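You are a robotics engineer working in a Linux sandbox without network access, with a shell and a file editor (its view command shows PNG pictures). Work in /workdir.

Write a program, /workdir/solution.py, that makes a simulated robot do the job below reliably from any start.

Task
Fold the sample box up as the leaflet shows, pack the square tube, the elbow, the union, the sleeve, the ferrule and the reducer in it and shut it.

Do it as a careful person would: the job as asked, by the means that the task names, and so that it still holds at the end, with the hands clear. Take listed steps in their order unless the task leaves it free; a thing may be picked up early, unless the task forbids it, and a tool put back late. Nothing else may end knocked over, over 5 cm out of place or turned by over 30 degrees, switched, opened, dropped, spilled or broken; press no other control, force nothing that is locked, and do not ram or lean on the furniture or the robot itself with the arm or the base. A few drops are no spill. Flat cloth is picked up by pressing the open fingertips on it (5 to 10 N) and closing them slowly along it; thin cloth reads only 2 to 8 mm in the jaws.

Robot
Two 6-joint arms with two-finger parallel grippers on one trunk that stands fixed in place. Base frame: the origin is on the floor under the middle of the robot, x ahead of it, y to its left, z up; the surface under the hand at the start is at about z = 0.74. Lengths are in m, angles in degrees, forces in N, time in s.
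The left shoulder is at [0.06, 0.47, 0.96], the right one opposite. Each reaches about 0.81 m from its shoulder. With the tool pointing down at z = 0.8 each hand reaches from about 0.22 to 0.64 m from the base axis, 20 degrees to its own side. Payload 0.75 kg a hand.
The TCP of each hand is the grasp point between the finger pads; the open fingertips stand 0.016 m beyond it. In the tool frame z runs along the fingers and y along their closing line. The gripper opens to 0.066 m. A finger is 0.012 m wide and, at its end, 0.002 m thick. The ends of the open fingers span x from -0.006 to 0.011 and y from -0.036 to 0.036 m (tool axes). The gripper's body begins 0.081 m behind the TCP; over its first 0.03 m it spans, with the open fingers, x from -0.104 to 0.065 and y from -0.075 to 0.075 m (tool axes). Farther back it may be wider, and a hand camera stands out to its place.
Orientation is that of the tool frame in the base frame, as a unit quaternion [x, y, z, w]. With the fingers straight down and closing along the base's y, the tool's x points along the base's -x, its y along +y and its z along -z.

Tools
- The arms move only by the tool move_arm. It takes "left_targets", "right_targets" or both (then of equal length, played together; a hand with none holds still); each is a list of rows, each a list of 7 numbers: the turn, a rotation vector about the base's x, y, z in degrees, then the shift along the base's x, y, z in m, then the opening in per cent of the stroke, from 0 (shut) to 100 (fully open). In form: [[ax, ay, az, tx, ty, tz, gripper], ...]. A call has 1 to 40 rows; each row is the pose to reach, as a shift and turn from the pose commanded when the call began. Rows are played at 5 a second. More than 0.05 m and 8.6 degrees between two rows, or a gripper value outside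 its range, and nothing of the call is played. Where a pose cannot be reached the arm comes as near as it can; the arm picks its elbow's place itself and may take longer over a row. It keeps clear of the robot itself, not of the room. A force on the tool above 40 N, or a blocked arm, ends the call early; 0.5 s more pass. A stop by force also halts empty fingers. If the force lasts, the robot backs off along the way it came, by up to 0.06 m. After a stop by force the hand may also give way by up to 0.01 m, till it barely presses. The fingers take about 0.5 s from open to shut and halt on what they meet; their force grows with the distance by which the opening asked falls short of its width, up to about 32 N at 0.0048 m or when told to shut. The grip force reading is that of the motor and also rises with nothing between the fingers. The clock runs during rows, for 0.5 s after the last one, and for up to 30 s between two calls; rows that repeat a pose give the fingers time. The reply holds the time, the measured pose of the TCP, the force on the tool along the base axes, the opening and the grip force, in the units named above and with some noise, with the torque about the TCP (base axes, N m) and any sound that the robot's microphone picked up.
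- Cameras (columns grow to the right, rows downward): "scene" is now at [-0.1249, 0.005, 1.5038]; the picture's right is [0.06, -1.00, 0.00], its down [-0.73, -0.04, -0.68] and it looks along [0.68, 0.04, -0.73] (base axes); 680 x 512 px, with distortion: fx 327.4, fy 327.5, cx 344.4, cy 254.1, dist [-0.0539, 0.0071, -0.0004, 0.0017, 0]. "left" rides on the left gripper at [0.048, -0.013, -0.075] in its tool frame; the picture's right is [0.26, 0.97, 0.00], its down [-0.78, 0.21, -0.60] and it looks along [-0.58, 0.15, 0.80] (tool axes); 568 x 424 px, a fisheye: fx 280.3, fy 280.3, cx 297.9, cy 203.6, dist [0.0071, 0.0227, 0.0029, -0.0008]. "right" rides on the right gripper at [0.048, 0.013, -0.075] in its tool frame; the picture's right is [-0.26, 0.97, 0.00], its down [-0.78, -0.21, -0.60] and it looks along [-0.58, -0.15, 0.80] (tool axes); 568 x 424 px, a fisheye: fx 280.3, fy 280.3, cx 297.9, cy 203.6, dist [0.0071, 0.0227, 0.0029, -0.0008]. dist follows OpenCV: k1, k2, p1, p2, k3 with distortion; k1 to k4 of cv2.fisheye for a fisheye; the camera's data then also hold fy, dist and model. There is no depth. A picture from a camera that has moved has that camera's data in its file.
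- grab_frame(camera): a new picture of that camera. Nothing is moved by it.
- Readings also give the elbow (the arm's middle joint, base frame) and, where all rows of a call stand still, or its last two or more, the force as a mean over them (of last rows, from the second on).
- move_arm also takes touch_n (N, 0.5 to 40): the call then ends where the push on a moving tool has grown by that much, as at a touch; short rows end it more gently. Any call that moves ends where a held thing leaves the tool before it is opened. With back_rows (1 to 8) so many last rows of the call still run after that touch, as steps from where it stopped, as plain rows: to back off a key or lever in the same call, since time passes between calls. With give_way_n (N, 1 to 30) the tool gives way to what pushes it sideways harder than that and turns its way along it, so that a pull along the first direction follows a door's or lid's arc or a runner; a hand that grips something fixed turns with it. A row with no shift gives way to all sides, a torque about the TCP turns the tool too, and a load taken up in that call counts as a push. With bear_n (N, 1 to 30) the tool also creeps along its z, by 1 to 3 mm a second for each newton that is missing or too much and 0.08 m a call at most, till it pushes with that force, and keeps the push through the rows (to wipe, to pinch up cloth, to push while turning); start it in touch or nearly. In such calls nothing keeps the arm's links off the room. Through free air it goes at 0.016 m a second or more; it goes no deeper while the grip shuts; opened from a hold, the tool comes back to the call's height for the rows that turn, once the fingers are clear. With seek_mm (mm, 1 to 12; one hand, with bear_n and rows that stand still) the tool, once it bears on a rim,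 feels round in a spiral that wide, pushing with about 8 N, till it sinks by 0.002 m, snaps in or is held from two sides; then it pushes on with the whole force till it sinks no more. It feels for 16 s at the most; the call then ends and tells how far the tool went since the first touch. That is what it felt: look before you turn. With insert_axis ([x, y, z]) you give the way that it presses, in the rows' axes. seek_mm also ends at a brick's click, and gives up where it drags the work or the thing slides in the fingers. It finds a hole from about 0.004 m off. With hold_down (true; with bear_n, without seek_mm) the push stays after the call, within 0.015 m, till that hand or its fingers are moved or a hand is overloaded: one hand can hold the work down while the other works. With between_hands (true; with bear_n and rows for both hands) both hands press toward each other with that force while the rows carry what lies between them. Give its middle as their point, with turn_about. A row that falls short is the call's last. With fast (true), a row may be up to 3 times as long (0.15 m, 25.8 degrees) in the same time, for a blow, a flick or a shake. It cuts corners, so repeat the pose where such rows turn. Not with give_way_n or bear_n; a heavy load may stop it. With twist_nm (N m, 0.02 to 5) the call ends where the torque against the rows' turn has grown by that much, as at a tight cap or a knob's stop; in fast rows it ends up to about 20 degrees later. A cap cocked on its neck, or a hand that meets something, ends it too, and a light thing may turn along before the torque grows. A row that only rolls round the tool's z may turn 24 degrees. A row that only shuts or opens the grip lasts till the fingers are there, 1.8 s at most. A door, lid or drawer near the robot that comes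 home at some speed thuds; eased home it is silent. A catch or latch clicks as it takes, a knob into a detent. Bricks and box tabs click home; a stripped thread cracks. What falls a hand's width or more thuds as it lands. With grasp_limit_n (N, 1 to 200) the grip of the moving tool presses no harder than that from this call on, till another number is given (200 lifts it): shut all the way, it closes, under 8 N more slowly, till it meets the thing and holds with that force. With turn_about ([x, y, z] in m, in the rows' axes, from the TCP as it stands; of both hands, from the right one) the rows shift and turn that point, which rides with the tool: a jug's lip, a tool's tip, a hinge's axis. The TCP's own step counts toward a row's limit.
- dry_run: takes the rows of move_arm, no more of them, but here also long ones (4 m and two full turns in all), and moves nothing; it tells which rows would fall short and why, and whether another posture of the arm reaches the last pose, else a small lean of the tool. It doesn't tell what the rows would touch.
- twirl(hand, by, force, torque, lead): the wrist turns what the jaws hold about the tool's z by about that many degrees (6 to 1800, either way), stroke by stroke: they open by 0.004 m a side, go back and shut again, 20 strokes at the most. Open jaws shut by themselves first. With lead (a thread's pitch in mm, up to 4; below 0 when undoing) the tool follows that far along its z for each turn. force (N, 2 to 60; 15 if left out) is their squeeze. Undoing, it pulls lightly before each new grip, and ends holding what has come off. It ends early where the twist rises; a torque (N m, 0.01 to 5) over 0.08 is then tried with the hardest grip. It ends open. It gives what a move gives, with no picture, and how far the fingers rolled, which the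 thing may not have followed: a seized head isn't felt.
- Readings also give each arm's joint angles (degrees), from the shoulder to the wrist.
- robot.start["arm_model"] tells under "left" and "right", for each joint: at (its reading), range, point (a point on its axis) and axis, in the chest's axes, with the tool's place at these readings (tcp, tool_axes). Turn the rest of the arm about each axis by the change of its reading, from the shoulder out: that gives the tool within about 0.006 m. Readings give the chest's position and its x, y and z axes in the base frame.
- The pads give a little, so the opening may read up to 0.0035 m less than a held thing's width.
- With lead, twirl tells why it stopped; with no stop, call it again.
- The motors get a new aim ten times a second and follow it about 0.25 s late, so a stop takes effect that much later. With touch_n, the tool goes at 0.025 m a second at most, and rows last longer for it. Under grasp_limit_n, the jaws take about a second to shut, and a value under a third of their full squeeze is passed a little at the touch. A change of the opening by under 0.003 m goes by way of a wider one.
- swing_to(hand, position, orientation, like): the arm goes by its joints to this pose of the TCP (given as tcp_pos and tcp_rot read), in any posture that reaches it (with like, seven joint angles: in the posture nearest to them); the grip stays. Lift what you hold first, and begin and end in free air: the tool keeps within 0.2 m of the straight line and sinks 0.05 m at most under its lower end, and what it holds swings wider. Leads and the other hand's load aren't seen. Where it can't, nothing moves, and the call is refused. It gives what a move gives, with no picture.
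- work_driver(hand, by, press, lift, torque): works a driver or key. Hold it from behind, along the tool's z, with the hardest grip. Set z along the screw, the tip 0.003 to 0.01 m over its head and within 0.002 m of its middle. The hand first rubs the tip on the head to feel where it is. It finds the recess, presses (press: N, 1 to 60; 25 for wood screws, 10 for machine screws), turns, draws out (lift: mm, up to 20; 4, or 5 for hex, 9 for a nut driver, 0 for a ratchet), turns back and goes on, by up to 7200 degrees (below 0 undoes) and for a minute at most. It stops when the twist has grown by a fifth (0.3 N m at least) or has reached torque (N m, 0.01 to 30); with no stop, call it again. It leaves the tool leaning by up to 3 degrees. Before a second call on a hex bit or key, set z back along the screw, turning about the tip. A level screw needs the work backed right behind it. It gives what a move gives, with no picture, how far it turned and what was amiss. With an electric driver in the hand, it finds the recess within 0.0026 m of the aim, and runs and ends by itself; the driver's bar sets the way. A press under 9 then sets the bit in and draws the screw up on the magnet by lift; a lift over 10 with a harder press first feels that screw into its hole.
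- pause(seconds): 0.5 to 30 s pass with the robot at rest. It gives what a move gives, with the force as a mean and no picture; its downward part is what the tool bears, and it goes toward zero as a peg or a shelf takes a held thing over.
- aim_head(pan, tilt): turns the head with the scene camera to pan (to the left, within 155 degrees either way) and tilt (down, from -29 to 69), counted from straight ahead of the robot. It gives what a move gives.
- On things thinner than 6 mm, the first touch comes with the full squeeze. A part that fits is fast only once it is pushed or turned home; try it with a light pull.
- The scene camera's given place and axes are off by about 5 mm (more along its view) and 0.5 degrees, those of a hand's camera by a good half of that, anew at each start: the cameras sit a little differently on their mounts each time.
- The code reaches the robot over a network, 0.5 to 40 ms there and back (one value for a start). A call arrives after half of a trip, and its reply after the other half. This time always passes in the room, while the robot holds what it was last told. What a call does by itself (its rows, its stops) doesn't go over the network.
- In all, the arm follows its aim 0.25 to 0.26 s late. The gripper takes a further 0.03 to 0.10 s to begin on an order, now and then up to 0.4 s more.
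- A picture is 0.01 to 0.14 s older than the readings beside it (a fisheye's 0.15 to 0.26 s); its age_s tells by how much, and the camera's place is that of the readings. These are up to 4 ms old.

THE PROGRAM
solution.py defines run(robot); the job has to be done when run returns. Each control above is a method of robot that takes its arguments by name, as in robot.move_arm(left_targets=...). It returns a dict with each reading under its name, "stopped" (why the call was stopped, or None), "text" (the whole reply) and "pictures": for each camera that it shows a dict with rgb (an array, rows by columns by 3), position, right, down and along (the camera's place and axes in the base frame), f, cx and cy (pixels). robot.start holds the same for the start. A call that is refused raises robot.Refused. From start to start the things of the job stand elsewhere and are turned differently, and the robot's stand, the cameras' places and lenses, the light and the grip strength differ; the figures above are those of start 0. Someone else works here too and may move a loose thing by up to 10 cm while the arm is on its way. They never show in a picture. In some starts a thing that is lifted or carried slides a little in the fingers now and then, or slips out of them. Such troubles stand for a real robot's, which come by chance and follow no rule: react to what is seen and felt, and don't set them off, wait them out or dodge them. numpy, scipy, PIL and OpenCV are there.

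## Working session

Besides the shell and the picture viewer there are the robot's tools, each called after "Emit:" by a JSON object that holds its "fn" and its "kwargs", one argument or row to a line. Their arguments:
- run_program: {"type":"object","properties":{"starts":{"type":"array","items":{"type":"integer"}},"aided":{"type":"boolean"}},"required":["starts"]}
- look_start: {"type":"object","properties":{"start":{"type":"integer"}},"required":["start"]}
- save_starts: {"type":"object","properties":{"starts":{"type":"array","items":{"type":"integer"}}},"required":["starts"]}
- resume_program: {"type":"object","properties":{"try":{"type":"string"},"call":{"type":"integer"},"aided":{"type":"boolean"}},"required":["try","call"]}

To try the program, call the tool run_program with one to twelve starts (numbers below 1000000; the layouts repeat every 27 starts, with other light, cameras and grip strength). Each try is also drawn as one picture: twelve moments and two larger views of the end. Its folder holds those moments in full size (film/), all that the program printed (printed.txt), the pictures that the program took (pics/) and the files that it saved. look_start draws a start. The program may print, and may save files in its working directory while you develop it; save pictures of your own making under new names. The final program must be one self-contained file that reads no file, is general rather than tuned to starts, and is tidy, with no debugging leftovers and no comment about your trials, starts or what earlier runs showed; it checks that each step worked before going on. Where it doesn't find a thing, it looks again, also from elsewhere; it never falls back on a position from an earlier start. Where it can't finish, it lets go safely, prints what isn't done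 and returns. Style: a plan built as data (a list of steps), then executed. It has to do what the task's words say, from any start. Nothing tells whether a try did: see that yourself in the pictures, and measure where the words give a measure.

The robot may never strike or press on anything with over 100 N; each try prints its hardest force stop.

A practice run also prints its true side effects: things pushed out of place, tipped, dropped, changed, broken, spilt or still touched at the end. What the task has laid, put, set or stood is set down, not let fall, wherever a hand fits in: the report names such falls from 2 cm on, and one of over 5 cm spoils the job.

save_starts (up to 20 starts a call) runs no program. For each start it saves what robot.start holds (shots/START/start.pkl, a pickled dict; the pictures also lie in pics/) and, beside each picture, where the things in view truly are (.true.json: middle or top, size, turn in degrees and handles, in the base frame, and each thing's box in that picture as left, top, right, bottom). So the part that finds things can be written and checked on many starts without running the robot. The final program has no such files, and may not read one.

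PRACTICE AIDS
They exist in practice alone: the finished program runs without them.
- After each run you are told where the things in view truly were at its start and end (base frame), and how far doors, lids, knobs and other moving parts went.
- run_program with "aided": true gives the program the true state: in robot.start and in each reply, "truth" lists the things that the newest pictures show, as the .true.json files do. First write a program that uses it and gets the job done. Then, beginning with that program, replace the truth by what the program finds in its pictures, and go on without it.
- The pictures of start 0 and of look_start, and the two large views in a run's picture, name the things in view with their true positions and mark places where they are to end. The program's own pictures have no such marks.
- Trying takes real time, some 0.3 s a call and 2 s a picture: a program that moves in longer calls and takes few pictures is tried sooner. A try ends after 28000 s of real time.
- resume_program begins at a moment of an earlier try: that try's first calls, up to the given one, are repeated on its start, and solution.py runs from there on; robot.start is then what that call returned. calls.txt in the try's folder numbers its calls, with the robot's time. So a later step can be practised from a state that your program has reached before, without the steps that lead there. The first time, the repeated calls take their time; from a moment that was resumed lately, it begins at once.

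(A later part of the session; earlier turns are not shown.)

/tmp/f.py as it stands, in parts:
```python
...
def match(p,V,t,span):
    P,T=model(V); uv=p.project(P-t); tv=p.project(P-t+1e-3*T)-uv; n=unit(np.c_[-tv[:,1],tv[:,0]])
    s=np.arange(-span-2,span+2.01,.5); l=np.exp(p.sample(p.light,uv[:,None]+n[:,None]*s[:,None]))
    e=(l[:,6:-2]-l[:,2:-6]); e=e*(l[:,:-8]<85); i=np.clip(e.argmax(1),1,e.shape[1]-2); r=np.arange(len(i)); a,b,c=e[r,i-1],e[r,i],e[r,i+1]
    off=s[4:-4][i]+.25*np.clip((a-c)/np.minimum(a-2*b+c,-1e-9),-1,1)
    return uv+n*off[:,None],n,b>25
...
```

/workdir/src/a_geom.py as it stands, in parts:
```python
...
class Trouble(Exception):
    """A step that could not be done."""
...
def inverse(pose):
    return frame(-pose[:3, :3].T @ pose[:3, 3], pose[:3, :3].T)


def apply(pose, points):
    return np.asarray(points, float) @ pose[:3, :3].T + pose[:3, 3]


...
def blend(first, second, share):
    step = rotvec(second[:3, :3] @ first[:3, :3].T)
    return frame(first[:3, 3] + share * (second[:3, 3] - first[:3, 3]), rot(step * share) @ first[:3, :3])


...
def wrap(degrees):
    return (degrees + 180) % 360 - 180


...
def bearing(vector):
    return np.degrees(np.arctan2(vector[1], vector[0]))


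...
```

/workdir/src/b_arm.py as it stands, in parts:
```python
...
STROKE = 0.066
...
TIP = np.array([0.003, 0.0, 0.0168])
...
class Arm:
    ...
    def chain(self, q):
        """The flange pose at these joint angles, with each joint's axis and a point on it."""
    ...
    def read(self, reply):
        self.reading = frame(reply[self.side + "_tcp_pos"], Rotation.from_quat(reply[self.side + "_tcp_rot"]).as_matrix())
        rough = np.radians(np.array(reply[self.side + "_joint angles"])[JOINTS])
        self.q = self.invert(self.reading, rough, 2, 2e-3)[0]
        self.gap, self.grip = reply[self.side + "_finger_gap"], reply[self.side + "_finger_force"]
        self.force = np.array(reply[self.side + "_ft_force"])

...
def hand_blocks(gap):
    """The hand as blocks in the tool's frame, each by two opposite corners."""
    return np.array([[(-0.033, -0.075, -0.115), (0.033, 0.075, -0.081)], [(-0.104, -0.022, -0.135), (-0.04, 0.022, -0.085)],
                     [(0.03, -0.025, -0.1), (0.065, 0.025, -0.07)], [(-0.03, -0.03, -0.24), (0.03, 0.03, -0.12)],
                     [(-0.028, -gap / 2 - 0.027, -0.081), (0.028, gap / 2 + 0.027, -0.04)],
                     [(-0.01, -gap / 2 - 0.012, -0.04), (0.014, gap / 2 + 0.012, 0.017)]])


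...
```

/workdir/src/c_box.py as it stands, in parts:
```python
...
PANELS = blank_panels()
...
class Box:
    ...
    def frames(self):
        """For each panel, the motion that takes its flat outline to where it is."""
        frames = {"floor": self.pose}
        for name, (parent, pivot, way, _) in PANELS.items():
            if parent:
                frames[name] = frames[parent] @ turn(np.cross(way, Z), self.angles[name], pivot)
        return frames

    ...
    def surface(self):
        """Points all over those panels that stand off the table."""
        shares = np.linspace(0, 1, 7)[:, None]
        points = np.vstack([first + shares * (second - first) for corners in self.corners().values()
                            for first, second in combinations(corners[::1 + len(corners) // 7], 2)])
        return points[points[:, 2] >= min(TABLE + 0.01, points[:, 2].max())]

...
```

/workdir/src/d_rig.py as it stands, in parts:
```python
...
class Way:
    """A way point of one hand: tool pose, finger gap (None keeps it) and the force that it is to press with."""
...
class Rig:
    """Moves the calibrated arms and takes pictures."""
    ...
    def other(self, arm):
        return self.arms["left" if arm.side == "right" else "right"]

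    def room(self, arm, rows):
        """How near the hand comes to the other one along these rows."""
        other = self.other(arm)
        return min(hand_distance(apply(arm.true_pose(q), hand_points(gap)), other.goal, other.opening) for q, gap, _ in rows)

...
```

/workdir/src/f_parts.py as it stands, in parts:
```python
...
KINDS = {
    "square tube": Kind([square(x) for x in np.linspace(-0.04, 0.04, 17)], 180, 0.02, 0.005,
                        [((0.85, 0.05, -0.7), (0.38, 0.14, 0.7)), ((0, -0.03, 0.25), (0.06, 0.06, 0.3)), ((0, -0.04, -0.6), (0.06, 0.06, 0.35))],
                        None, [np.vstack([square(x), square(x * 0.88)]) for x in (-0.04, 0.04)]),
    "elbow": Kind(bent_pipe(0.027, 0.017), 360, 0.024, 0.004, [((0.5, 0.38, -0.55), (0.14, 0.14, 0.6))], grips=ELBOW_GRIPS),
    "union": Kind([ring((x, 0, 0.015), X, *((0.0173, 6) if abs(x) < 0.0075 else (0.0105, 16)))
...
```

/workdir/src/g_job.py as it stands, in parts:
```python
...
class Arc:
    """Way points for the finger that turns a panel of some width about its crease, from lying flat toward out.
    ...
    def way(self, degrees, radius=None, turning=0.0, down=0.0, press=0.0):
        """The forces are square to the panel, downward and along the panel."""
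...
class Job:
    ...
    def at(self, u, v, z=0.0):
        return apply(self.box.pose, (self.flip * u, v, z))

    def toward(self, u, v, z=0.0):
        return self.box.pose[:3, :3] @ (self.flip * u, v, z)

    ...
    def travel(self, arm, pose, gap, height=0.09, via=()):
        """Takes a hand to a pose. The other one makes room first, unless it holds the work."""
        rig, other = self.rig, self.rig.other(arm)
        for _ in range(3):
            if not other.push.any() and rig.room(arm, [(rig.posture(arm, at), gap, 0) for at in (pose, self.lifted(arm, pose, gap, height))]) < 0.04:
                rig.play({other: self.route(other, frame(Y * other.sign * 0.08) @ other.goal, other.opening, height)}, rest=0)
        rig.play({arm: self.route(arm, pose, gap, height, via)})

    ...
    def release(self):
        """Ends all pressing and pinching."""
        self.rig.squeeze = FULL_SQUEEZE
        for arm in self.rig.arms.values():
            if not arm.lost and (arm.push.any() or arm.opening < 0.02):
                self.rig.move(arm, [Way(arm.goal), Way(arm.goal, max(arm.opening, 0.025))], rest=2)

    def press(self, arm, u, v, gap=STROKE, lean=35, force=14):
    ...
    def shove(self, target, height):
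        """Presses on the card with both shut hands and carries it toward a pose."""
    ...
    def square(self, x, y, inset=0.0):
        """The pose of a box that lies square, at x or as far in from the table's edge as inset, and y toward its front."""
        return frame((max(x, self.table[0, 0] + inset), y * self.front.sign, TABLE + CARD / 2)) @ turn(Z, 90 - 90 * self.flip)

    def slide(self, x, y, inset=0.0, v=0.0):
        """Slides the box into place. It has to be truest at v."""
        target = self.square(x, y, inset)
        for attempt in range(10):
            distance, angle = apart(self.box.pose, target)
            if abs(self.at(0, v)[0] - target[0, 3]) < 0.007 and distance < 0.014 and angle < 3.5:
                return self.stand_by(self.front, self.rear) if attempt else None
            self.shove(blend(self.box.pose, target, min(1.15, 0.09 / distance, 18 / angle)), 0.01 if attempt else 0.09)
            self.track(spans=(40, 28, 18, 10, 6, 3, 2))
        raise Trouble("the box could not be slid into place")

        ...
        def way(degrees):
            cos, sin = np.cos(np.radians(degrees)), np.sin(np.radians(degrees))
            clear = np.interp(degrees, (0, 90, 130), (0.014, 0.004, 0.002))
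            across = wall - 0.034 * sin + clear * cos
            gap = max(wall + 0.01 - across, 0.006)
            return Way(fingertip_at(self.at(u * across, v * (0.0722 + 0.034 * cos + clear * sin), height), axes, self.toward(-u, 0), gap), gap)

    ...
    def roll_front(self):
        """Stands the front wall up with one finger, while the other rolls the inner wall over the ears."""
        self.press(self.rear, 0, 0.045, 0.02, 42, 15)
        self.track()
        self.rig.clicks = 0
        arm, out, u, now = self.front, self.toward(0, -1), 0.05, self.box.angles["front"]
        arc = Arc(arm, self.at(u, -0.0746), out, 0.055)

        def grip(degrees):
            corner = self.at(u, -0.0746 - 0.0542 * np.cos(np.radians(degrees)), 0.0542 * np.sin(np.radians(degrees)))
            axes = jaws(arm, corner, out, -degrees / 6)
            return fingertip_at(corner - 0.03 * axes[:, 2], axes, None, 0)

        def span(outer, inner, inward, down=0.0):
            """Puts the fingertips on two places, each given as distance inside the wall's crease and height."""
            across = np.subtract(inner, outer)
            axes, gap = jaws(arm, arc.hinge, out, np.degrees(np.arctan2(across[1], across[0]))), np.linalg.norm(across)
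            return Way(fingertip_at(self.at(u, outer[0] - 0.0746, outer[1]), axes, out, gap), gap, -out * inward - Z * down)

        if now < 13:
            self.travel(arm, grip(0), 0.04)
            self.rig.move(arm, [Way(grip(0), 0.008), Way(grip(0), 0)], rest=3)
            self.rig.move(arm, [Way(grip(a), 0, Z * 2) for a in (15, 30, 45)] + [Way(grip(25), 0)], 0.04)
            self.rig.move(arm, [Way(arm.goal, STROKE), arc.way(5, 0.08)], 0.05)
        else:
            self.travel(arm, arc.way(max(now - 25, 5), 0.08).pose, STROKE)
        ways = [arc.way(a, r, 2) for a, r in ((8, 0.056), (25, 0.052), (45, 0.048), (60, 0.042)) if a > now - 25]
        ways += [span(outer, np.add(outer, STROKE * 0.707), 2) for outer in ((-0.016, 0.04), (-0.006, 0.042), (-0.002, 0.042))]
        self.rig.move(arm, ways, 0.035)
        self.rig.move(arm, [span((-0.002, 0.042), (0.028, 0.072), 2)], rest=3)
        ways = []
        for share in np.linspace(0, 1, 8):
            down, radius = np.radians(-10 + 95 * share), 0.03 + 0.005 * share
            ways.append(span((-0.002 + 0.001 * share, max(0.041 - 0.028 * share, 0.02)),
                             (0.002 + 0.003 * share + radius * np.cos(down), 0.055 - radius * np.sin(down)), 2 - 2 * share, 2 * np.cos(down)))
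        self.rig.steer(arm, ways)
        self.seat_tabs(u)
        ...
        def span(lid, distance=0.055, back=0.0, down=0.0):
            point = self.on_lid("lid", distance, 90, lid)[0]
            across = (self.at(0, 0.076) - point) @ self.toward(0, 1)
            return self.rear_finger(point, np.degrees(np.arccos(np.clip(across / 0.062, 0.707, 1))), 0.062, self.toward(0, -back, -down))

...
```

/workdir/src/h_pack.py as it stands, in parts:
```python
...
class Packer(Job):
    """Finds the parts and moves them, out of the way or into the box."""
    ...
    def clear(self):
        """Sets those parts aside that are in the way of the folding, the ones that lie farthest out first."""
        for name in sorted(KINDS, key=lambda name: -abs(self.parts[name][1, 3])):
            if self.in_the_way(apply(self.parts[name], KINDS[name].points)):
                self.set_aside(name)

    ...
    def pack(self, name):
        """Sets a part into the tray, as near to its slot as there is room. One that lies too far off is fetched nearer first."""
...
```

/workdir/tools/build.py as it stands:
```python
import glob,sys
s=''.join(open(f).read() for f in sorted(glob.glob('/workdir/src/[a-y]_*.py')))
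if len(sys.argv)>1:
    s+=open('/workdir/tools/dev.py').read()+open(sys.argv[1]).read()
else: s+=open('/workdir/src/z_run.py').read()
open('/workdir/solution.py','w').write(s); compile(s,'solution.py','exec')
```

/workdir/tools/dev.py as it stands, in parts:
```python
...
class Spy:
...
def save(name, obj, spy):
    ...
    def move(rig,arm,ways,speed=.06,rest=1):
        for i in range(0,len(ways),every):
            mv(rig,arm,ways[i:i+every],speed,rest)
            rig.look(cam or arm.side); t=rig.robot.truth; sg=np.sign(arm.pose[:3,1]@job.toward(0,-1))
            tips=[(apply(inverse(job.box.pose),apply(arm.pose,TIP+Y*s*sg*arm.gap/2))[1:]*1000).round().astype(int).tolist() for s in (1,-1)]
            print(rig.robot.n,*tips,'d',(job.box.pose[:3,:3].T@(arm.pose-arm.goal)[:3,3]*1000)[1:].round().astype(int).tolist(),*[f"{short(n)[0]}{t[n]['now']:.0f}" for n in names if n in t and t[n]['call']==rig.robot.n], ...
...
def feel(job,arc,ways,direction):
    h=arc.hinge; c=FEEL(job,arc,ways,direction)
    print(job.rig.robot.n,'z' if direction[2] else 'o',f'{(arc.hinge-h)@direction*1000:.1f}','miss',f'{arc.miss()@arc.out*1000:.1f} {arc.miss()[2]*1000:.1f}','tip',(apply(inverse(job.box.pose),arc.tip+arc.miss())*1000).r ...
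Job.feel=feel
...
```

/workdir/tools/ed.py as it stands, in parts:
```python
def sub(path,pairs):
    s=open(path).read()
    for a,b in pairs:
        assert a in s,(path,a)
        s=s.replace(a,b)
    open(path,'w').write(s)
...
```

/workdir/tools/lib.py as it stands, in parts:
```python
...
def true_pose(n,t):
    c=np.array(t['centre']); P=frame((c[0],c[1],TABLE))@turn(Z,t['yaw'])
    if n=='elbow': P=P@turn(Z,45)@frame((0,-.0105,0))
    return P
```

```bash
cd /workdir; cat > tools/off.py <<'E'
# offline harness: ideal arms, no pictures
exec(open('/workdir/tools/lib.py').read())
from scipy.spatial import cKDTree
def load(path):
    def back(o):
        if isinstance(o, tuple) and len(o) == 3 and isinstance(o[0], str) and o[0] == '__obj__':
            x = object.__new__(globals()[o[1]]); x.__dict__.update({k: back(v) for k, v in o[2].items()}); return x
        if isinstance(o, dict): return {k: back(v) for k, v in o.items()}
        if isinstance(o, list): return [back(v) for v in o]
        return o
    o=back(pickle.load(open(path,'rb'))[0])
    for k, v in o.__dict__.items():
        if isinstance(v, tuple) and len(v) == 2 and isinstance(v[0], str) and v[0] == '__arm__': o.__dict__[k] = o.rig.arms[v[1]]
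    return o
def dense(box,names=None):
    out={}
    for n,P in box.frames().items():
        if names and not any(n.startswith(k) for k in names): continue
        o=PANELS[n][3][:,:2]; g=np.array(np.meshgrid(np.arange(o[:,0].min(),o[:,0].max()+.002,.004),np.arange(o[:,1].min(),o[:,1].max()+.002,.004))).reshape(2,-1).T
        s=np.roll(o,-1,0)-o; inw=np.column_stack([-s[:,1],s[:,0]]); g=g[(g@inw.T>=(o*inw).sum(1)-1e-6).all(1)]
        out[n]=apply(P,np.column_stack([g,0*g[:,0]]))
    return out
def segdist(p,a,b):
    t=np.clip((p-a)@(b-a)/((b-a)@(b-a)),0,1); return np.linalg.norm(p-a-t[:,None]*(b-a),axis=1).min()
def hand_dense(gap):
    f=[(x, side * (gap / 2 + y), TIP[2] - back) for back in np.arange(0, 0.057, 0.004) for side in (-1, 1)
               for y in np.linspace(0, 0.002 + 0.43 * back,3) for x in np.linspace(-0.002 - 0.35 * back, 0.008 + 0.34 * back, 4)]
    return np.array(f)
def clearance(job,arm,q,gap,D):
    P=arm.true_pose(q); _,_,pts=arm.chain(q+arm.offsets); res={}
    blocks=hand_blocks(gap)[:5]; F=apply(P,hand_dense(gap))
    for n,(p,tree) in D.items():
        local=apply(inverse(P),p)[:,None]
        d=np.linalg.norm(np.maximum(np.maximum(blocks[:,0]-local,local-blocks[:,1]),0),axis=2).min(0)
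        for i in range(5): res[n,'b%d'%i]=d[i]
        res[n,'fing']=tree.query(F)[0].min()
        res[n,'fore']=segdist(p,pts[2],pts[4])-.035
    return res
TRACKS=[]
def ideal(job):
    def play(rig,tracks,rest=1):
        if len(tracks) == 1 and any(not arm.lost and rig.room(arm, rows[1:] or rows) <= 0 for arm, rows in tracks.items()): raise Trouble("the hands would meet")
        for arm,rows in tracks.items():
            TRACKS.append((arm,[(arm.q,arm.opening,0)]+rows,sys._getframe(1).f_code.co_name,job.held and job.held[0]))
            arm.q,arm.opening,arm.push=rows[-1]; arm.gap=max(arm.opening,KINDS[job.held[0]].width if job.held else 0); arm.goal=arm.true_pose(arm.q)
    Rig.play=play
    Packer.sight=lambda *a: (0,0)
def check(job,limit=.012,names=('lid','wing','flap','back'),verbose=False):
    D={n:(p,cKDTree(p)) for n,p in dense(job.box,names).items() if 'ear' not in n}; worst=1
    for arm,rows,who,held in TRACKS:
        best=(1,)
        for i,(a,b) in enumerate(zip(rows,rows[1:])):
            for s in (.5,1):
                r=clearance(job,arm,a[0]+s*(b[0]-a[0]),max(b[1],KINDS[held].width if held else 0),D); k=min(r,key=r.get)
                best=min(best,(r[k],k,i,len(rows)))
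                if verbose and s==1: print('    ',i,arm.true_pose(b[0])[:3,3].round(3),k,round(r[k]*1000))
        if best[0]<limit: print('   ',arm.side,who,held,round(best[0]*1000),*best[1:])
        worst=min(worst,best[0])
    TRACKS.clear(); return worst
E
cat > /tmp/o1.py <<'E'
exec(open('/workdir/tools/off.py').read())
job=load('runs/089_start24/s17_508.pkl'); ideal(job)
print({n:round(a) for n,a in job.box.angles.items()})
for n in ('elbow','union'):
    try: job.pack(n)
    except Trouble as t: print(t)
    print(n); 
    if n=='union': T=TRACKS[:1]
    check(job,.03)
TRACKS[:]=T; check(job,verbose=True)
E
python3 /tmp/o1.py
```

```text
{'front': 87, 'top': 71, 'inner': 106, 'back': 28, 'lid': 3, 'flap': 54, 'side+': 90, 'front ear+': 83, 'back ear+': 91, 'wing+': 92, 'side-': 89, 'front ear-': 84, 'back ear-': 90, 'wing-': 92}
elbow
    left travel None 2 ('wing+', 'fing') 6 17
    left move elbow 28 ('back', 'fing') 6 8
    left move elbow 27 ('back', 'fing') 1 3
union
    left travel None 1 ('wing+', 'fing') 6 17
     0 [0.379 0.043 0.837] ('back', 'fing') 83
     1 [0.399 0.063 0.836] ('back', 'fing') 69
     2 [0.418 0.085 0.835] ('lid', 'fing') 56
     3 [0.435 0.108 0.833] ('wing+', 'b4') 41
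     4 [0.452 0.131 0.851] ('wing+', 'fing') 24
     5 [0.466 0.155 0.871] ('wing+', 'fing') 9
     6 [0.479 0.18  0.871] ('wing+', 'fing') 1
     7 [0.491 0.205 0.882] ('wing+', 'fing') 19
     8 [0.5   0.231 0.87 ] ('flap', 'fing') 26
     9 [0.509 0.257 0.827] ('flap', 'b2') 15
     10 [0.515 0.283 0.823] ('flap', 'b2') 27
     11 [0.52  0.31  0.822] ('flap', 'b2') 39
     12 [0.524 0.336 0.821] ('flap', 'b2') 61
     13 [0.526 0.362 0.819] ('flap', 'b0') 78
     14 [0.526 0.388 0.818] ('flap', 'b0') 91
     15 [0.526 0.388 0.818] ('flap', 'b0') 91
    left travel None 1 ('wing+', 'fing') 6 17
```

```bash
cd /workdir; for s in 11 17 22 24; do echo == $s; n=$(grep -B1 '^13 ' runs/089_start$s/log.txt | grep -o '\[[0-9]* move_arm\] stopped in row 2' | grep -o '[0-9]*' | head -1); echo $n; awk -v n=$n '$1>n-14 && $1<n+3' runs/089_start$s/feel.txt; grep '^13 ' runs/089_start$s/log.txt | cut -c1-200; done; grep -h 'limit at' runs/08[13]*/printed.txt | cut -c1-90
```

```text
== 11
363
355 z -0.9 miss 1.1 -0.9 tip [154.8 240.1  -1.7] g66 [ 1.  0. 11.]
356 z -0.1 miss 1.2 -0.1 tip [154.9 240.1  -1.8] g66 [ 1.  0. 14.]
357 o -1.4 miss -1.4 -0.2 tip [142.3 239.2  -2. ] g66 [-18. -12.  10.]
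358 o -0.3 miss -0.3 -0.3 tip [142.  239.3  -2.1] g66 [-16. -10.   9.]
359 z -1.1 miss -0.6 -1.1 tip [141.4 239.5   2. ] g66 [-16. -10.  17.]
360 z -0.1 miss -1.0 -0.1 tip [141.  239.5   1.8] g66 [-16.  -7.  21.]
361 z -0.7 miss -0.9 -0.7 tip [139.7 239.3   8.7] g65 [-18.  -8.  20.]
362 z -0.3 miss -0.5 -0.3 tip [137.4 239.3  15.6] g65 [-19.  -7.  22.]
13 363 [306 0.88] [312 0.87] [318 0.87] [324 0.87] [330 0.87] [336 0.87] [342 0.87] [348 0.85] L
13 392 [371 0.89 Rwing 7/7] L [392 0.90 Rwing 93/92]
== 17
312
304 z -1.0 miss 2.7 -1.0 tip [156.5 239.3  -1.8] g66 [-0.  1. 11.]
305 z -0.1 miss 2.6 -0.1 tip [156.4 239.4  -2. ] g66 [ 1.  4. 15.]
306 o -1.5 miss -1.5 0.1 tip [142.3 239.7  -1.9] g66 [-16. -10.  12.]
307 o -0.5 miss -0.5 0.0 tip [141.8 239.7  -1.9] g66 [-16. -12.  11.]
308 z -0.3 miss 0.1 -0.3 tip [142.  239.7   2.5] g66 [-15. -10.  16.]
309 z -0.2 miss -0.5 -0.2 tip [141.4 239.8   2.4] g66 [-14.  -7.  21.]
310 z -0.2 miss -0.2 -0.2 tip [140.1 239.6   9.7] g65 [-16.  -7.  18.]
311 z -0.3 miss 0.0 -0.3 tip [137.8 240.   16.7] g64 [-20. -10.  21.]
13 312 [291 0.86] [297 0.84] L
13 341 [320 0.88 Rwing 7/6] L [341 0.90 Rwing 93/92]
== 22
353
345 z -1.5 miss 2.4 -1.5 tip [156.1 241.1  -2.3] g66 [ 0. -2. 12.]
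346 z -0.0 miss 2.4 -0.0 tip [156.2 241.1  -2.3] g66 [-2. -2. 15.]
347 o -2.8 miss -2.8 0.3 tip [140.9 239.2  -2. ] g66 [-14. -10.   8.]
348 o -0.3 miss -0.3 0.3 tip [140.6 239.1  -2. ] g66 [-16. -10.   8.]
349 z -0.4 miss 0.2 -0.4 tip [140.8 238.7   2.2] g66 [-15.  -8.  17.]
350 z 0.1 miss -0.2 0.1 tip [140.4 238.9   2.3] g66 [-14.  -4.  20.]
351 z -1.0 miss -0.2 -1.0 tip [139.  239.1   8.8] g65 [-18.  -9.  19.]
352 z 0.0 miss 0.1 0.0 tip [136.6 239.1  16.1] g64 [-20.  -8.  22.]
13 353 [320 0.89 Lwing 92/92] [326 0.87] [332 0.88] [338 0.88] L
13 382 [361 0.90 Rwing 6/7] L [382 0.90 Rwing 93/92]
== 24
408
395 o -0.6 miss -0.6 -0.4 tip [-139.8  239.2   -2.5] g66 [-16.  12.  10.]
396 z -1.3 miss 0.1 -1.3 tip [-139.9  239.5    1.4] g66 [-15.   8.  15.]
397 z 0.0 miss -0.4 0.0 tip [-139.4  239.6    1.4] g66 [-17.   9.  21.]
398 z -2.1 miss -11.1 -2.1 tip [-127.3  240.2    6.8] g54 [-13.   6.  14.]
400 z 3.1 miss -0.8 3.1 tip [-149.1  238.    -2.5] g66 [ 1. -1. 19.]
401 z 0.4 miss 0.6 0.4 tip [-150.4  238.9   -2.2] g66 [ 4. -6. -5.]
402 o -1.9 miss -1.9 -0.3 tip [-138.   240.    -2.4] g66 [-16.  10.  11.]
403 o -0.1 miss -0.1 -0.2 tip [-137.9  239.9   -2.4] g66 [-16.  11.  10.]
404 z -1.1 miss 0.0 -1.1 tip [-137.9  240.4    1.6] g66 [-14.  10.  15.]
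405 z -0.2 miss -0.5 -0.2 tip [-137.4  240.4    1.4] g66 [-16.   8.  23.]
406 z -0.4 miss -0.4 -0.4 tip [-136.   240.8    8.6] g65 [-20.  11.  21.]
407 z -0.2 miss 0.1 -0.2 tip [-133.8  240.8   15.7] g64 [-22.  11.  24.]
13 373 [319 0.82] [325 0.82] [331 0.82] [337 0.82] [343 0.82] [349 0.83] [355 0.83] [361 0.81] [367 0.81] [373 0.81]
13 408 [379 0.90 Lwing 3/0] [385 0.82] L L
13 437 [416 0.91 Lwing 7/6] L [437 0.89 Lwing 92/92]
  [266 move_arm] stopped in row 3 (right hand): the force on the tool passed its limit at 
roll the front wall over the ears: stopped in row 3 (right hand): the force on the tool pa
  [336 move_arm] stopped in row 2 (left hand): the force on the tool passed its limit at 4
stand the near wing up: stopped in row 2 (left hand): the force on the tool passed its lim
stand the near side wall up: stopped in row 6 (left hand): the force on the tool passed it
stand the near side wall up: stopped in row 6 (right hand): the force on the tool passed i
pack the square tube: stopped in row 8 (left hand): the force on the tool passed its limit
roll the front wall over the ears: stopped in row 3 (left hand): the force on the tool pas
roll the front wall over the ears: stopped in row 3 (left hand): the force on the tool pas
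```

```bash
cd /workdir; cat > /tmp/o2.py <<'E'
exec(open('/workdir/tools/off.py').read())
for run,lo,hi in (('089_start11',300,348),('089_start24',313,385),('089_start22',314,338)):
    job=load(glob.glob(f'runs/{run}/s12_*.pkl')[0]); T=job.square(0.402,0.1,0.168); print(run,'target',T[:2,3],bearing(T[:3,0]),'table',job.table[0,0],job.flip)
    for f in sorted(glob.glob(f'runs/{run}/view*.pkl')):
        v=pickle.load(open(f,'rb'))
        if lo<=v['n']<=hi:
            P=v['fit'][0]; print(v['n'],((P-T)[:2,3]*1000).round(),round(wrap(bearing(P[:3,0])-bearing(T[:3,0])),1),'at v',round((apply(P,(0,.234,0))[0]-T[0,3])*1000),v['box']['centre'],v['box']['yaw'])
E
python3 /tmp/o2.py
```

```text
089_start11 target [0.416 0.1  ] 179.99999999981998 table 0.248 -1
300 [-28. -24.] -5.2 at v -49 [0.384, 0.077, 0.741] 175.0
306 [5. 1.] -3.8 at v -10 [0.417, 0.101, 0.741] 176.0
312 [-1.  1.] -2.7 at v -12 [0.411, 0.101, 0.741] 177.0
318 [-1. -3.] -1.9 at v -8 [0.412, 0.097, 0.741] 178.0
324 [-0.  1.] -2.0 at v -9 [0.412, 0.101, 0.741] 178.0
330 [-0. -3.] -2.0 at v -8 [0.412, 0.097, 0.741] 178.0
336 [-0.  1.] -2.1 at v -9 [0.412, 0.102, 0.741] 178.0
342 [-0. -3.] -2.3 at v -10 [0.412, 0.097, 0.741] 178.0
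348 [1. 2.] -1.7 at v -6 [0.413, 0.102, 0.741] 178.0
089_start24 target [ 0.412 -0.1  ] 0.0 table 0.244 1
313 [-16.  29.] 6.4 at v -43 [0.396, -0.069, 0.741] 6.0
319 [3. 0.] 4.3 at v -15 [0.415, -0.098, 0.741] 4.0
325 [-1. -0.] 3.5 at v -15 [0.412, -0.098, 0.741] 3.0
331 [-2. -1.] 3.1 at v -14 [0.411, -0.099, 0.741] 3.0
337 [-0. -1.] 2.4 at v -10 [0.412, -0.099, 0.741] 2.0
343 [ 0. -0.] 2.0 at v -8 [0.413, -0.098, 0.741] 2.0
349 [-2. -0.] 2.0 at v -10 [0.411, -0.098, 0.741] 2.0
355 [-1. -0.] 2.0 at v -9 [0.411, -0.098, 0.741] 2.0
361 [-1. -1.] 1.9 at v -9 [0.412, -0.099, 0.741] 2.0
367 [ 0. -1.] 2.1 at v -8 [0.413, -0.099, 0.741] 2.0
373 [ 0. -1.] 2.0 at v -8 [0.413, -0.099, 0.741] 2.0
379 [ 0. -2.] 2.1 at v -8 [0.413, -0.099, 0.741] 2.0
385 [0. 2.] 0.6 at v -2 [0.413, -0.096, 0.741] 0.0
089_start22 target [0.408 0.1  ] 179.99999999981998 table 0.24 -1
314 [-22. -18.] -3.7 at v -37 [0.389, 0.084, 0.741] 177.0
320 [ 3. -0.] -2.8 at v -8 [0.413, 0.101, 0.741] 178.0
326 [1. 0.] -2.1 at v -8 [0.41, 0.102, 0.741] 178.0
332 [0. 1.] -2.1 at v -8 [0.41, 0.103, 0.741] 178.0
338 [ 0. -0.] -1.2 at v -4 [0.41, 0.101, 0.741] 179.0
```

```bash
cd /workdir; cat > /tmp/o3.py <<'E'
import pickle,glob,re
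for run in sorted(glob.glob('runs/089_*'))+sorted(glob.glob('runs/083_*')):
    log=open(run+'/log.txt').read(); ends={}
    for l in log.splitlines():
        m=re.match(r'(\d+) (\d+) ',l)
        if m: ends.setdefault(int(m[1]),int(m[2]))
    V=[pickle.load(open(f,'rb')) for f in sorted(glob.glob(run+'/view*.pkl'))]
    flip=1 if V[0]['fit'][0][1,1]>0 else -1; far,near=('+','-')[::flip]
    def g(v,n): return f"{v['truth'][n]:.0f}" if n in v['truth'] else f"({v['fit'][1][n]:.0f})"
    s=[g(v,'side'+far)+'/'+g(v,'side'+near) for v in V if v['n'] in [ends.get(i) for i in range(3,11)]]
    v=[v for v in V if ends.get(10,1e9)<v['n']]
    if v: v=v[0]; s+=['|',g(v,'side'+far),g(v,'side'+near),'ears',g(v,'front ear'+far),g(v,'front ear'+near),'top',g(v,'top'),'front',g(v,'front')]
    print(run[5:],flip,*s,'STOP' if 'roll the front' in open(run+'/printed.txt').read() else '',re.findall(r'rocks \d',log))
E
python3 /tmp/o3.py
```

```text
089_start11 -1 (84)/(1) (83)/(83) (82)/(83) (82)/(84) (83)/(83) (82)/(85) (82)/(85) (81)/(84) | 81 84 ears 90 90 top (70) front (12) STOP ['rocks 2']
089_start13 -1 (82)/(1) (80)/(83) (81)/(83) (81)/(84) (82)/(84) (82)/(85) (81)/(85) (81)/(84) | 80 83 ears 92 90 top (78) front (8) STOP ['rocks 3']
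089_start14 -1 (85)/(4) (85)/(84) (84)/(83) (83)/(84) (84)/(84) (84)/(85) (83)/(85) (82)/(84) | 82 83 ears 91 91 top (79) front (8)  ['rocks 2']
089_start15 -1 (82)/(5) (81)/(84) (81)/(83) (81)/(85) (82)/(85) (82)/(86) (82)/(86) (81)/(85) | 80 84 ears 90 90 top (78) front (8)  ['rocks 2']
089_start16 -1 (84)/(2) (83)/(84) (82)/(83) (82)/(85) (83)/(85) (83)/(86) (82)/(85) (82)/(85) | 80 83 ears 91 89 top (79) front (7)  ['rocks 3']
089_start17 -1 (82)/(1) (80)/(83) (81)/(83) (81)/(84) (81)/(84) (81)/(85) (81)/(85) (80)/(84) | 80 83 ears 91 90 top (80) front (8)  ['rocks 2']
089_start18 1 (85)/(-0) (83)/(83) (82)/(83) (82)/(84) (82)/(84) (82)/(85) (82)/(85) (81)/(84) | 80 84 ears 90 92 top (81) front (8)  ['rocks 2']
089_start20 -1 (85)/(2) (84)/(83) (83)/(84) (83)/(85) (84)/(85) (83)/(86) (81)/(86) (80)/(85) | 79 84 ears 90 89 top (78) front (8)  ['rocks 2']
089_start22 -1 (83)/(1) (81)/(84) (81)/(83) (81)/(84) (82)/(84) (82)/(85) (81)/(85) (81)/(84) | 80 83 ears 90 90 top (82) front (8) STOP ['rocks 1']
089_start23 -1 (80)/(-0) (79)/(84) (80)/(83) (80)/(85) (81)/(85) (81)/(86) (81)/(86) (80)/(85) | 79 84 ears 90 90 top (78) front (9) STOP ['rocks 3']
089_start24 1 (82)/(-0) (81)/(83) (81)/(83) (81)/(84) (82)/(84) (81)/(85) (81)/(85) (80)/(84) | 79 83 ears 90 90 top (82) front (8)  ['rocks 2']
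089_start25 -1 (84)/(2) (83)/(83) (82)/(83) (82)/(85) (83)/(85) (83)/(85) (83)/(86) (82)/(85) | 80 84 ears 90 90 top (80) front (9)  ['rocks 2']
083_start1 -1 (82)/(1) (81)/(84) (81)/(83) (81)/(85) (82)/(85) (82)/(86) (81)/(85) (80)/(85) | 80 84 ears 92 90 top (78) front (8)  ['rocks 2']
083_start2 -1 (84)/(-0) (82)/(83) (82)/(85) (83)/(84) (82)/(85) (82)/(85) (81)/(84) | 80 84 ears 91 90 top (77) front (8)  ['rocks 1']
083_start3 1 (86)/(-0) (85)/(83) (84)/(83) (84)/(84) (85)/(83) (85)/(85) (83)/(85) (83)/(84) | 82 84 ears 90 90 top (80) front (9)  ['rocks 3']
083_start4 1 (84)/(-1) (82)/(83) (82)/(85) (83)/(84) (82)/(86) (82)/(86) (81)/(85) | 80 84 ears 91 91 top (80) front (9)  ['rocks 2']
083_start5 -1 (84)/(1) (83)/(84) (82)/(84) (83)/(85) (83)/(85) (82)/(86) (81)/(86) (81)/(85) | 80 84 ears 91 90 top (80) front (8)  ['rocks 1']
083_start6 -1 (84)/(0) (82)/(83) (82)/(82) (82)/(84) (82)/(84) (83)/(84) (82)/(84) (82)/(85) | (82) (84) ears (89) 90 top 1 front 0  []
083_start8 -1 (85)/(0) (83)/(84) (83)/(83) (83)/(85) (83)/(85) (83)/(86) (82)/(86) (81)/(85) | 81 84 ears 91 90 top (78) front (8)  ['rocks 2']
083_start9 -1 (86)/(2) (85)/(84) (84)/(83) (84)/(85) (84)/(85) (84)/(85) (82)/(85) (82)/(84) | 81 84 ears 90 90 top (79) front (8) STOP ['rocks 3']
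```

```bash
cd /workdir; cat exp/r.py; cut -c1-200 runs/087_start12/moves.txt | tail -32; cat runs/087_start12/log.txt | cut -c1-200
```

```text
def run(robot):
    spy=Spy(robot); job=load('/workdir/runs/079_start12/s8_170.pkl',spy); watch(job.rig); QUIET.clear()
    job.track()
    go(job,9,11,tries=1)
    trace_moves(job,('front wall','wall top','inner wall','left front ear','right front ear','left side','right side'),('scene','rear','front'))
    go(job,11,12,tries=1)
213 press z1 t0 inner 2 Lfe 91 Rfe 91 Lside 80 Rside 83 |R [0, 40, 16] d[0, -1, -1] g20/20 F[-7, -6, 6]
217 press z1 t0 inner 2 Lfe 90 Rfe 91 Lside 80 Rside 83 |R [0, 42, 4] d[0, 0, 0] g20/20 F[8, 12, 17]
224 roll_f z1 t0 front 8 top 85 inner 1 Lfe 90 Lside 80 |F [-50, -130, 30] d[0, -1, 0] g40/40 F[2, -2, 4]
228 roll_f z1 t0 front 7 top 77 inner 5 Lfe 90 Lside 80 Rside 83 |F [-48, -128, 28] d[2, 1, -2] g1/0 F[4, -5, 3]
232 roll_f z1 t0 front 30 top 62 inner 1 Lfe 90 Lside 80 Rside 83 |F [-47, -118, 49] d[3, 3, -4] g1/0 F[16, -17, -7]
236 roll_f z1 t0 front 16 top 67 inner 1 Lfe 90 Lside 80 Rside 83 |F [-48, -123, 7] d[2, -1, -2] g66/66 F[3, -3, 3]
240 roll_f z1 t0 front 83 top 71 inner 0 Lfe 103 Lside 76 Rside 83 |F [-49, -52, 66] d[1, 1, 0] g66/66 F[-8, 10, 4]
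244 roll_f z1 t0 front 84 top 68 inner -0 Lfe 98 Lside 78 Rside 84 |F [-48, -60, 57] d[2, 1, 0] g42/42 F[-3, 2, 4]
248 steer z1 t0 front 86 top 82 inner 2 Lfe 109 Lside 83 Rside 86 |F [-48, -58, 51] d[2, 2, 1] g40/39 F[-11, 9, 5]
252 steer z1 t0 front 85 top 96 inner 2 Lside 91 Rside 90 |F [-48, -58, 45] d[2, 1, 0] g40/38 F[-11, 9, 4]
256 steer z1 t0 front 84 top 94 inner 6 Lside 92 Rside 90 |F [-50, -57, 45] d[1, 2, 5] g37/37 F[-13, 12, 9]
260 steer z1 t0 front 85 top 90 inner 11 Lside 92 Rside 90 |F [-51, -55, 45] d[0, 4, 11] g37/34 F[-17, 15, 16]
264 steer z1 t0 front 86 top 69 inner 37 Lside 92 Rside 88 |F [-51, -55, 44] d[0, 6, 16] g36/30 F[-16, 13, 21]
268 steer z1 t0 front 86 top 67 inner 40 Lside 92 Rside 88 |F [-51, -55, 44] d[-1, 9, 20] g36/24 F[-4, 0, 29]
272 steer z1 t0 front 91 top 10 inner 103 Lside 92 Rside 84 |F [-51, -54, 43] d[-1, 12, 22] g30/17 F[-18, 12, 22]
276 steer z1 t0 front 91 top 8 inner 107 Lside 92 Rside 84 |F [-51, -55, 45] d[-1, 15, 25] g29/9 F[-16, 10, 22]
280 seat_t z1 t0 front 91 top 21 inner 97 Lside 92 Rside 85 |F [-54, -51, 41] d[-4, 9, 28] g37/34 F[-16, 16, 20]
284 seat_t z1 t0 front 91 top 22 inner 115 Lside 92 Rside 86 |F [-56, -57, 38] d[-6, 3, 24] g23/0 F[-16, 18, 20]
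288 seat_t z1 t0 front 90 top 52 inner 124 Lside 88 Rside 88 |F [-56, -64, 36] d[-6, 7, 22] g8/0 F[8, -11, 2]
292 seat_t z1 t0 front 90 top 74 inner 103 Lside 88 Rside 89 |F [-50, -66, 20] d[0, 6, 6] g13/12 F[-7, 4, 4]
296 seat_t z1 t0 front 90 top 74 inner 103 Lside 89 Rside 89 |F [-49, -67, 17] d[1, 5, 3] g13/12 F[-12, 10, 2]
300 seat_t z1 t0 front 90 top 70 inner 110 Lside 89 Rside 89 |F [-49, -66, 17] d[2, 5, 3] g6/0 F[-11, 9, 5]
304 seat_t z1 t0 front 90 top 83 inner 98 Lside 89 Rside 89 |F [-49, -68, 17] d[1, 4, 3] g7/0 F[-16, 17, 3]
308 seat_t z1 t0 front 90 top 83 inner 97 Lside 89 Rside 89 |F [-48, -70, 14] d[2, 2, 0] g12/12 F[6, -7, 3]
312 seat_t z1 t0 front 90 top 85 inner 96 Lside 89 Rside 89 |F [-47, -69, 14] d[3, 3, 0] g12/12 F[11, -15, -7]
316 seat_t z1 t0 front 90 top 85 inner 96 Lside 89 Rside 89 |F [-46, -68, 14] d[4, 4, 0] g6/0 F[14, -18, -2]
320 seat_t z2 t1 front 90 top 88 inner 93 Lside 89 Rside 89 |F [-46, -69, 15] d[4, 4, 1] g6/0 F[-17, 17, 3]
324 seat_t z1 t0 front 90 top 88 inner 93 Lside 89 Rside 89 |F [-47, -70, 13] d[3, 2, -1] g12/11 F[-15, 17, 2]
328 seat_t z1 t0 front 90 top 88 inner 93 Lside 89 Rside 89 |F [-49, -73, 13] d[0, 0, -1] g41/40 F[15, -15, -5]
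332 roll_f z1 t0 front 90 top 88 inner 93 Rfe 90 |F [50, -161, 132] d[0, 1, -1] g66/66 F[9, -9, -2] |R [51, 202, 134] d[1, 0, 1] g66/66 F[8, 5, -5]
9 199 [175 0.87 Rfe 92/91 Rbe 89/90] [188 0.89 front 14/14] [199 0.90 front 8/7 top 48/53]
10 209 [209 0.85 top 78/85]
  [317 move_arm] heard: click, click
11 335 [220 0.80 Rside 84/83 Lside 80/80 Lfe 93/90 Lbe 91/91] rocks 13 clicks 2 [335 0.87 front 91/90 top 75/88 inner 100/93]
```

```bash
cd /workdir; cut -c1-200 runs/088_start12/moves.txt | tail -22; ls runs/088_start12 runs/087_start12 | tr '\n' ' '
```

```text
213 press z1 t0 inner 1 Lfe 91 Rfe 91 Lside 80 Rside 83 |R [0, 40, 16] d[0, -1, 0] g20/20 F[-8, -7, 6]
217 press z1 t0 inner 1 Lfe 91 Rfe 91 Lside 80 Rside 83 |R [1, 42, 5] d[1, 0, 1] g20/20 F[8, 12, 17]
224 roll_f z1 t0 front 8 top 85 inner 1 Lfe 91 Rfe 91 Rside 83 |F [-12, -128, 30] d[0, 0, 0] g40/40 F[2, -3, 5]
228 roll_f z1 t0 front 8 top 76 inner 4 Lfe 91 Rfe 91 Rside 83 |F [-11, -127, 27] d[1, 2, -3] g1/0 F[3, -4, 1]
232 roll_f z2 t1 front 29 top 62 inner 1 Lfe 90 Rfe 91 Rside 83 |F [-10, -118, 50] d[2, 3, -3] g1/0 F[14, -16, -9]
236 roll_f z1 t0 front 16 top 66 inner 1 Lfe 90 Rfe 91 Lside 80 Rside 83 |F [-12, -122, 9] d[0, -1, -1] g66/66 F[2, -2, 3]
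240 roll_f z1 t0 front 87 top 78 inner -0 Lfe 111 Rfe 103 Lside 80 Rside 84 |F [-16, -48, 79] d[-4, 5, 14] g65/66 F[-6, 8, 13]
244 roll_f z1 t0 front 83 top 95 inner -6 Lside 86 Rside 88 |F [-16, -54, 71] d[-3, 8, 13] g41/42 F[5, -4, 13]
248 steer z1 t0 front 79 top 101 inner -3 Lside 89 Rside 90 |F [-16, -54, 64] d[-3, 5, 14] g37/39 F[-8, 10, 15]
252 steer z1 t0 front 79 top 101 inner -4 Lside 89 Rside 90 |F [-15, -54, 62] d[-3, 5, 17] g37/38 F[-12, 13, 23]
256 steer z1 t0 front 80 top 101 inner -4 Lside 89 Rside 90 |F [-16, -52, 61] d[-3, 6, 21] g36/37 F[-10, 11, 27]
260 steer z1 t0 front 82 top 99 inner -3 Lside 89 Rside 90 |F [-16, -52, 60] d[0, 0, 0] g34/34 F[2, -2, 4]
runs/087_start12: calls.txt film film.png log.txt moves.txt pics printed.txt s10_209.pkl s11_335.pkl s9_199.pkl solution.py view175.pkl view188.pkl view199.pkl view209.pkl view220.pkl view335.pkl  runs/088_start12: calls.txt film film.png log.txt moves.txt pics printed.txt s10_209.pkl s9_199.pkl solution.py view175.pkl view188.pkl view199.pkl view209.pkl view220.pkl 
```

```bash
cd /workdir; ls runs/088_start12/pics/*.png | tail -42 | xargs -n1 basename | tr '\n' ' '; cat tools/mont.py; tail -30 runs/088_start12/calls.txt | tr '\n' ';'
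```

```text
245_scene.png 246_left.png 247_right.png 249_scene.png 250_right.png 251_left.png 253_scene.png 254_right.png 255_left.png 256_scene.png 257_left.png 258_right.png 260_scene.png 261_right.png 262_left.png 264_scene.png 265_right.png 266_left.png 268_scene.png 269_right.png 270_left.png 272_scene.png 273_right.png 274_left.png 276_scene.png 277_right.png 278_left.png 280_scene.png 281_right.png 282_left.png 284_scene.png 285_right.png 286_left.png 288_scene.png 289_right.png 290_left.png 292_scene.png 293_right.png 294_left.png 296_scene.png 297_right.png 298_left.png import sys,glob,os
from PIL import Image,ImageDraw
def mont(files,out,cols=3,w=568,rot=True):
    ims=[]
    for f in files:
        im=Image.open(f).convert('RGB')
        if rot and ('left' in os.path.basename(f) or 'right' in os.path.basename(f)): im=im.rotate(180)
        im=im.resize((w,int(w*im.height/im.width)),Image.LANCZOS)
        ImageDraw.Draw(im).text((4,4),os.path.basename(f),fill=(255,255,0))
        ims.append(im)
    h=max(i.height for i in ims)
    W=Image.new('RGB',(w*cols,h*((len(ims)+cols-1)//cols)))
    for i,im in enumerate(ims): W.paste(im,((i%cols)*w,(i//cols)*h))
    W.save(out)
if __name__=='__main__':
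    mont(sys.argv[4:],sys.argv[1],int(sys.argv[2]),int(sys.argv[3]))
231 421.1 s grab_frame;232 421.1 s grab_frame;233 423.7 s move_arm;234 423.7 s grab_frame;235 423.8 s grab_frame;236 423.8 s grab_frame;237 430.0 s move_arm;238 430.1 s grab_frame;239 430.1 s grab_frame;240 430.1 s grab_frame;241 431.5 s move_arm;242 431.5 s grab_frame;243 431.6 s grab_frame;244 431.6 s grab_frame;245 433.9 s move_arm;246 433.9 s grab_frame;247 434.0 s grab_frame;248 434.0 s grab_frame;249 435.2 s move_arm;250 435.2 s grab_frame;251 435.2 s grab_frame;252 435.3 s grab_frame;253 436.9 s move_arm;254 437.0 s grab_frame;255 437.0 s grab_frame;256 437.1 s grab_frame;257 438.5 s move_arm;258 438.5 s grab_frame;259 438.6 s grab_frame;260 438.6 s grab_frame;
```

```bash
cd /workdir/runs/088_start12/pics; python3 - <<'E'
from PIL import Image
a=Image.open('276_scene.png').crop((220,130,460,310)).resize((800,600),Image.LANCZOS)
b=Image.open('296_scene.png').crop((220,130,460,310)).resize((800,600),Image.LANCZOS)
W=Image.new('RGB',(1600,1024)); W.paste(a,(0,0)); W.paste(b,(800,0))
W.paste(Image.open('277_right.png').rotate(180),(0,600)); W.paste(Image.open('278_left.png').rotate(180),(600,600)); W.save('/tmp/a.png')
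E
```

```text
(no output)
```

View /tmp/a.png

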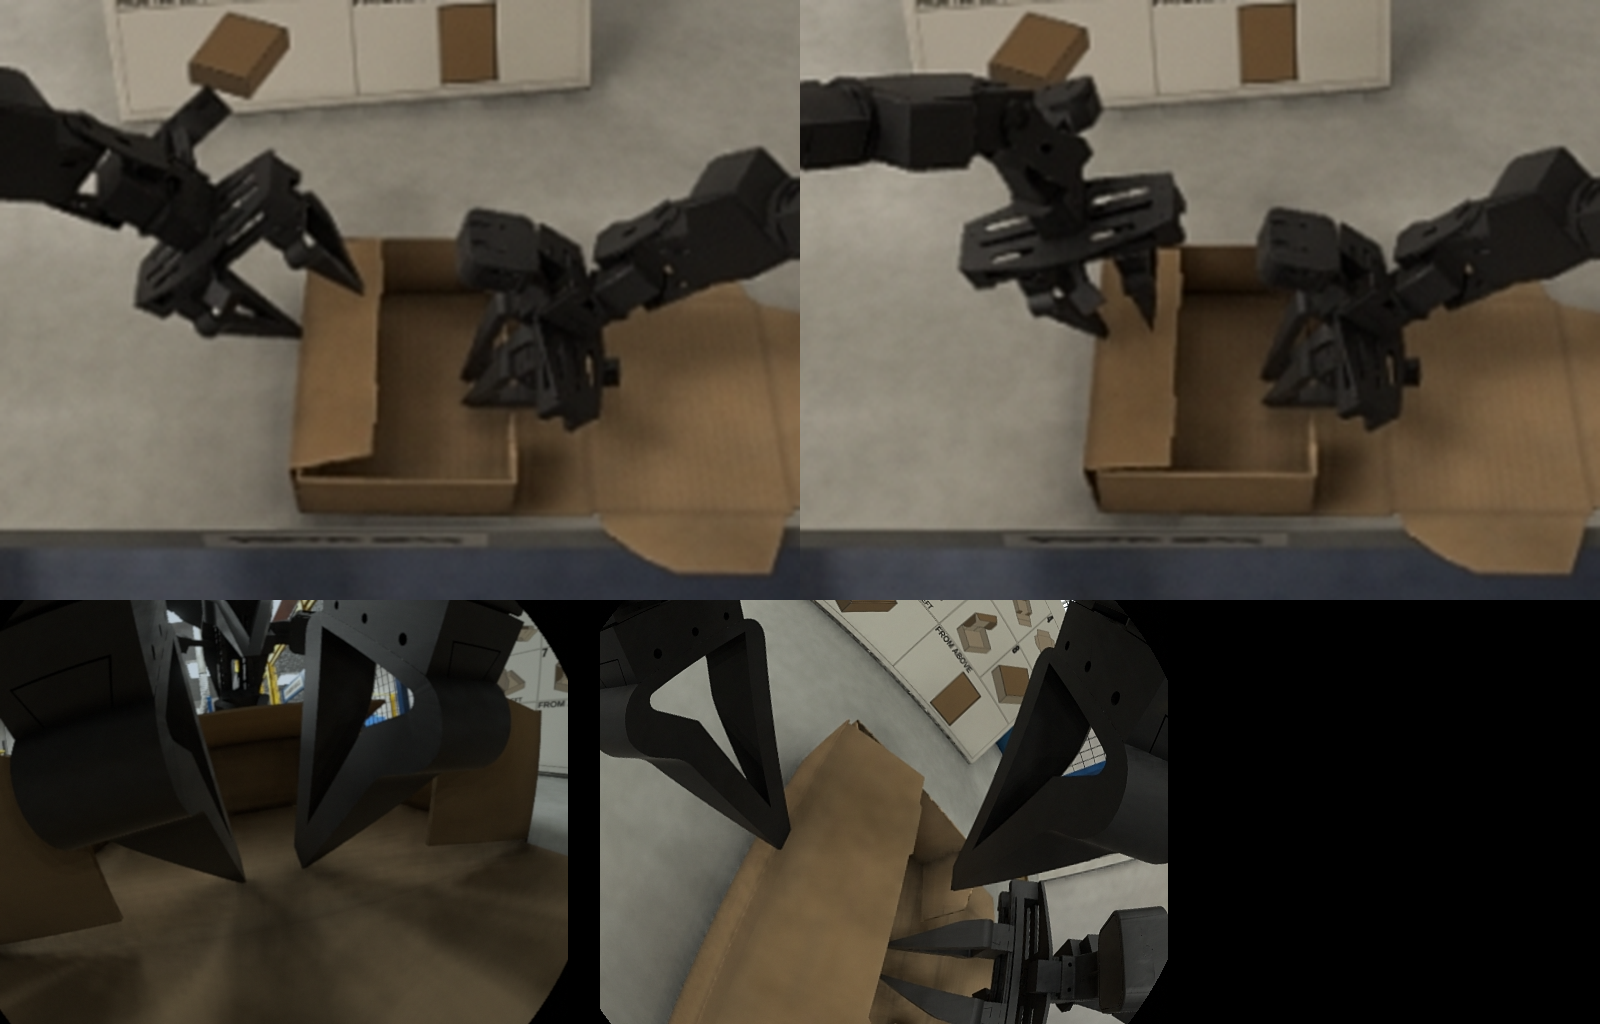

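```bash
cd /workdir; cat tools/ed.py; cat > /tmp/e.py <<'E'
exec(open('/workdir/tools/ed.py').read())
sub('src/g_job.py',[
('''        arm, out, u, now = self.front, self.toward(0, -1), 0.05, self.box.angles["front"]
        arc = Arc(arm, self.at(u, -0.0746), out, 0.055)
''','''        arm, out, u, now = self.front, self.toward(0, -1), 0.012, self.box.angles["front"]
        arc = Arc(arm, self.at(u, -0.0746), out, 0.055, tilts=(35, 35, 45))
'''),
('''[Way(arm.goal, STROKE), arc.way(5, 0.08)], 0.05)''','''[Way(arm.goal, STROKE), arc.way(4, 0.07)], 0.05)'''),
('''            self.travel(arm, arc.way(max(now - 25, 5), 0.08).pose, STROKE)
        ways = [arc.way(a, r, 2) for a, r in ((8, 0.056), (25, 0.052), (45, 0.048), (60, 0.042)) if a > now - 25]
        ways += [span(outer, np.add(outer, STROKE * 0.707), 2) for outer in ((-0.016, 0.04), (-0.006, 0.042), (-0.002, 0.042))]
''','''            self.travel(arm, arc.way(max(now - 25, 4), 0.07).pose, STROKE)
        ways = [arc.way(a, 0.042, 2 * (a > 10)) for a in (6, 20, 35, 50, 65) if a > now - 25]
        ways += [span(outer, np.add(outer, STROKE * 0.707), 2) for outer in ((-0.006, 0.042), (-0.002, 0.042))]
'''),
('''            if not arm.lost and (arm.push.any() or arm.opening < 0.02):
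                self.rig.move(arm, [Way(arm.goal), Way(arm.goal, max(arm.opening, 0.025))], rest=2)
''','''            if arm.push.any() or arm.opening < max(arm.gap - 0.002, 0.02):
                self.rig.move(arm, [Way(arm.goal), Way(arm.goal, np.clip(arm.gap + 0.012, 0.025, STROKE))], rest=2)
'''),
('''        target = self.square(x, y, inset)
        for attempt in range(10):
''','''        target, overshoot = self.square(x, y, inset), 1.15
        for attempt in range(10):
'''),
('''            self.shove(blend(self.box.pose, target, min(1.15, 0.09 / distance, 18 / angle)), 0.01 if attempt else 0.09)
''','''            overshoot += 0.5 * (distance < 0.007)
            self.shove(blend(self.box.pose, target, min(overshoot, 0.09 / distance, 18 / angle)), 0.01 if attempt else 0.09)
'''),
])
sub('src/c_box.py',[('''        shares = np.linspace(0, 1, 7)[:, None]
        points = np.vstack([first + shares * (second - first) for corners in self.corners().values()
                            for first, second in combinations(corners[::1 + len(corners) // 7], 2)])
''','''        points = np.vstack([np.linspace(first, second, 2 + int(np.linalg.norm(second - first) / 0.025))
                            for corners in self.corners().values() for first, second in combinations(corners, 2)])
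''')])
sub('tools/dev.py',[("arc.arm.force.round(),file","arc.arm.force.round(),job.rig.other(arc.arm).force.round(),file")])
E
python3 /tmp/e.py; grep -n "release()" src/*.py; python3 tools/build.py exp/r.py
```

```text
def sub(path,pairs):
    s=open(path).read()
    for a,b in pairs:
        assert a in s,(path,a)
        s=s.replace(a,b)
    open(path,'w').write(s)
def between(path,a,b,new):
    s=open(path).read(); i=s.index(a); j=s.index(b,i+1) if b else len(s); open(path,'w').write(s[:i]+new+s[j:])
src/g_job.py:344:        self.release()
src/g_job.py:368:        self.release()
src/g_job.py:388:        self.release()
src/g_job.py:520:        self.release()
src/h_pack.py:159:        self.release()
```

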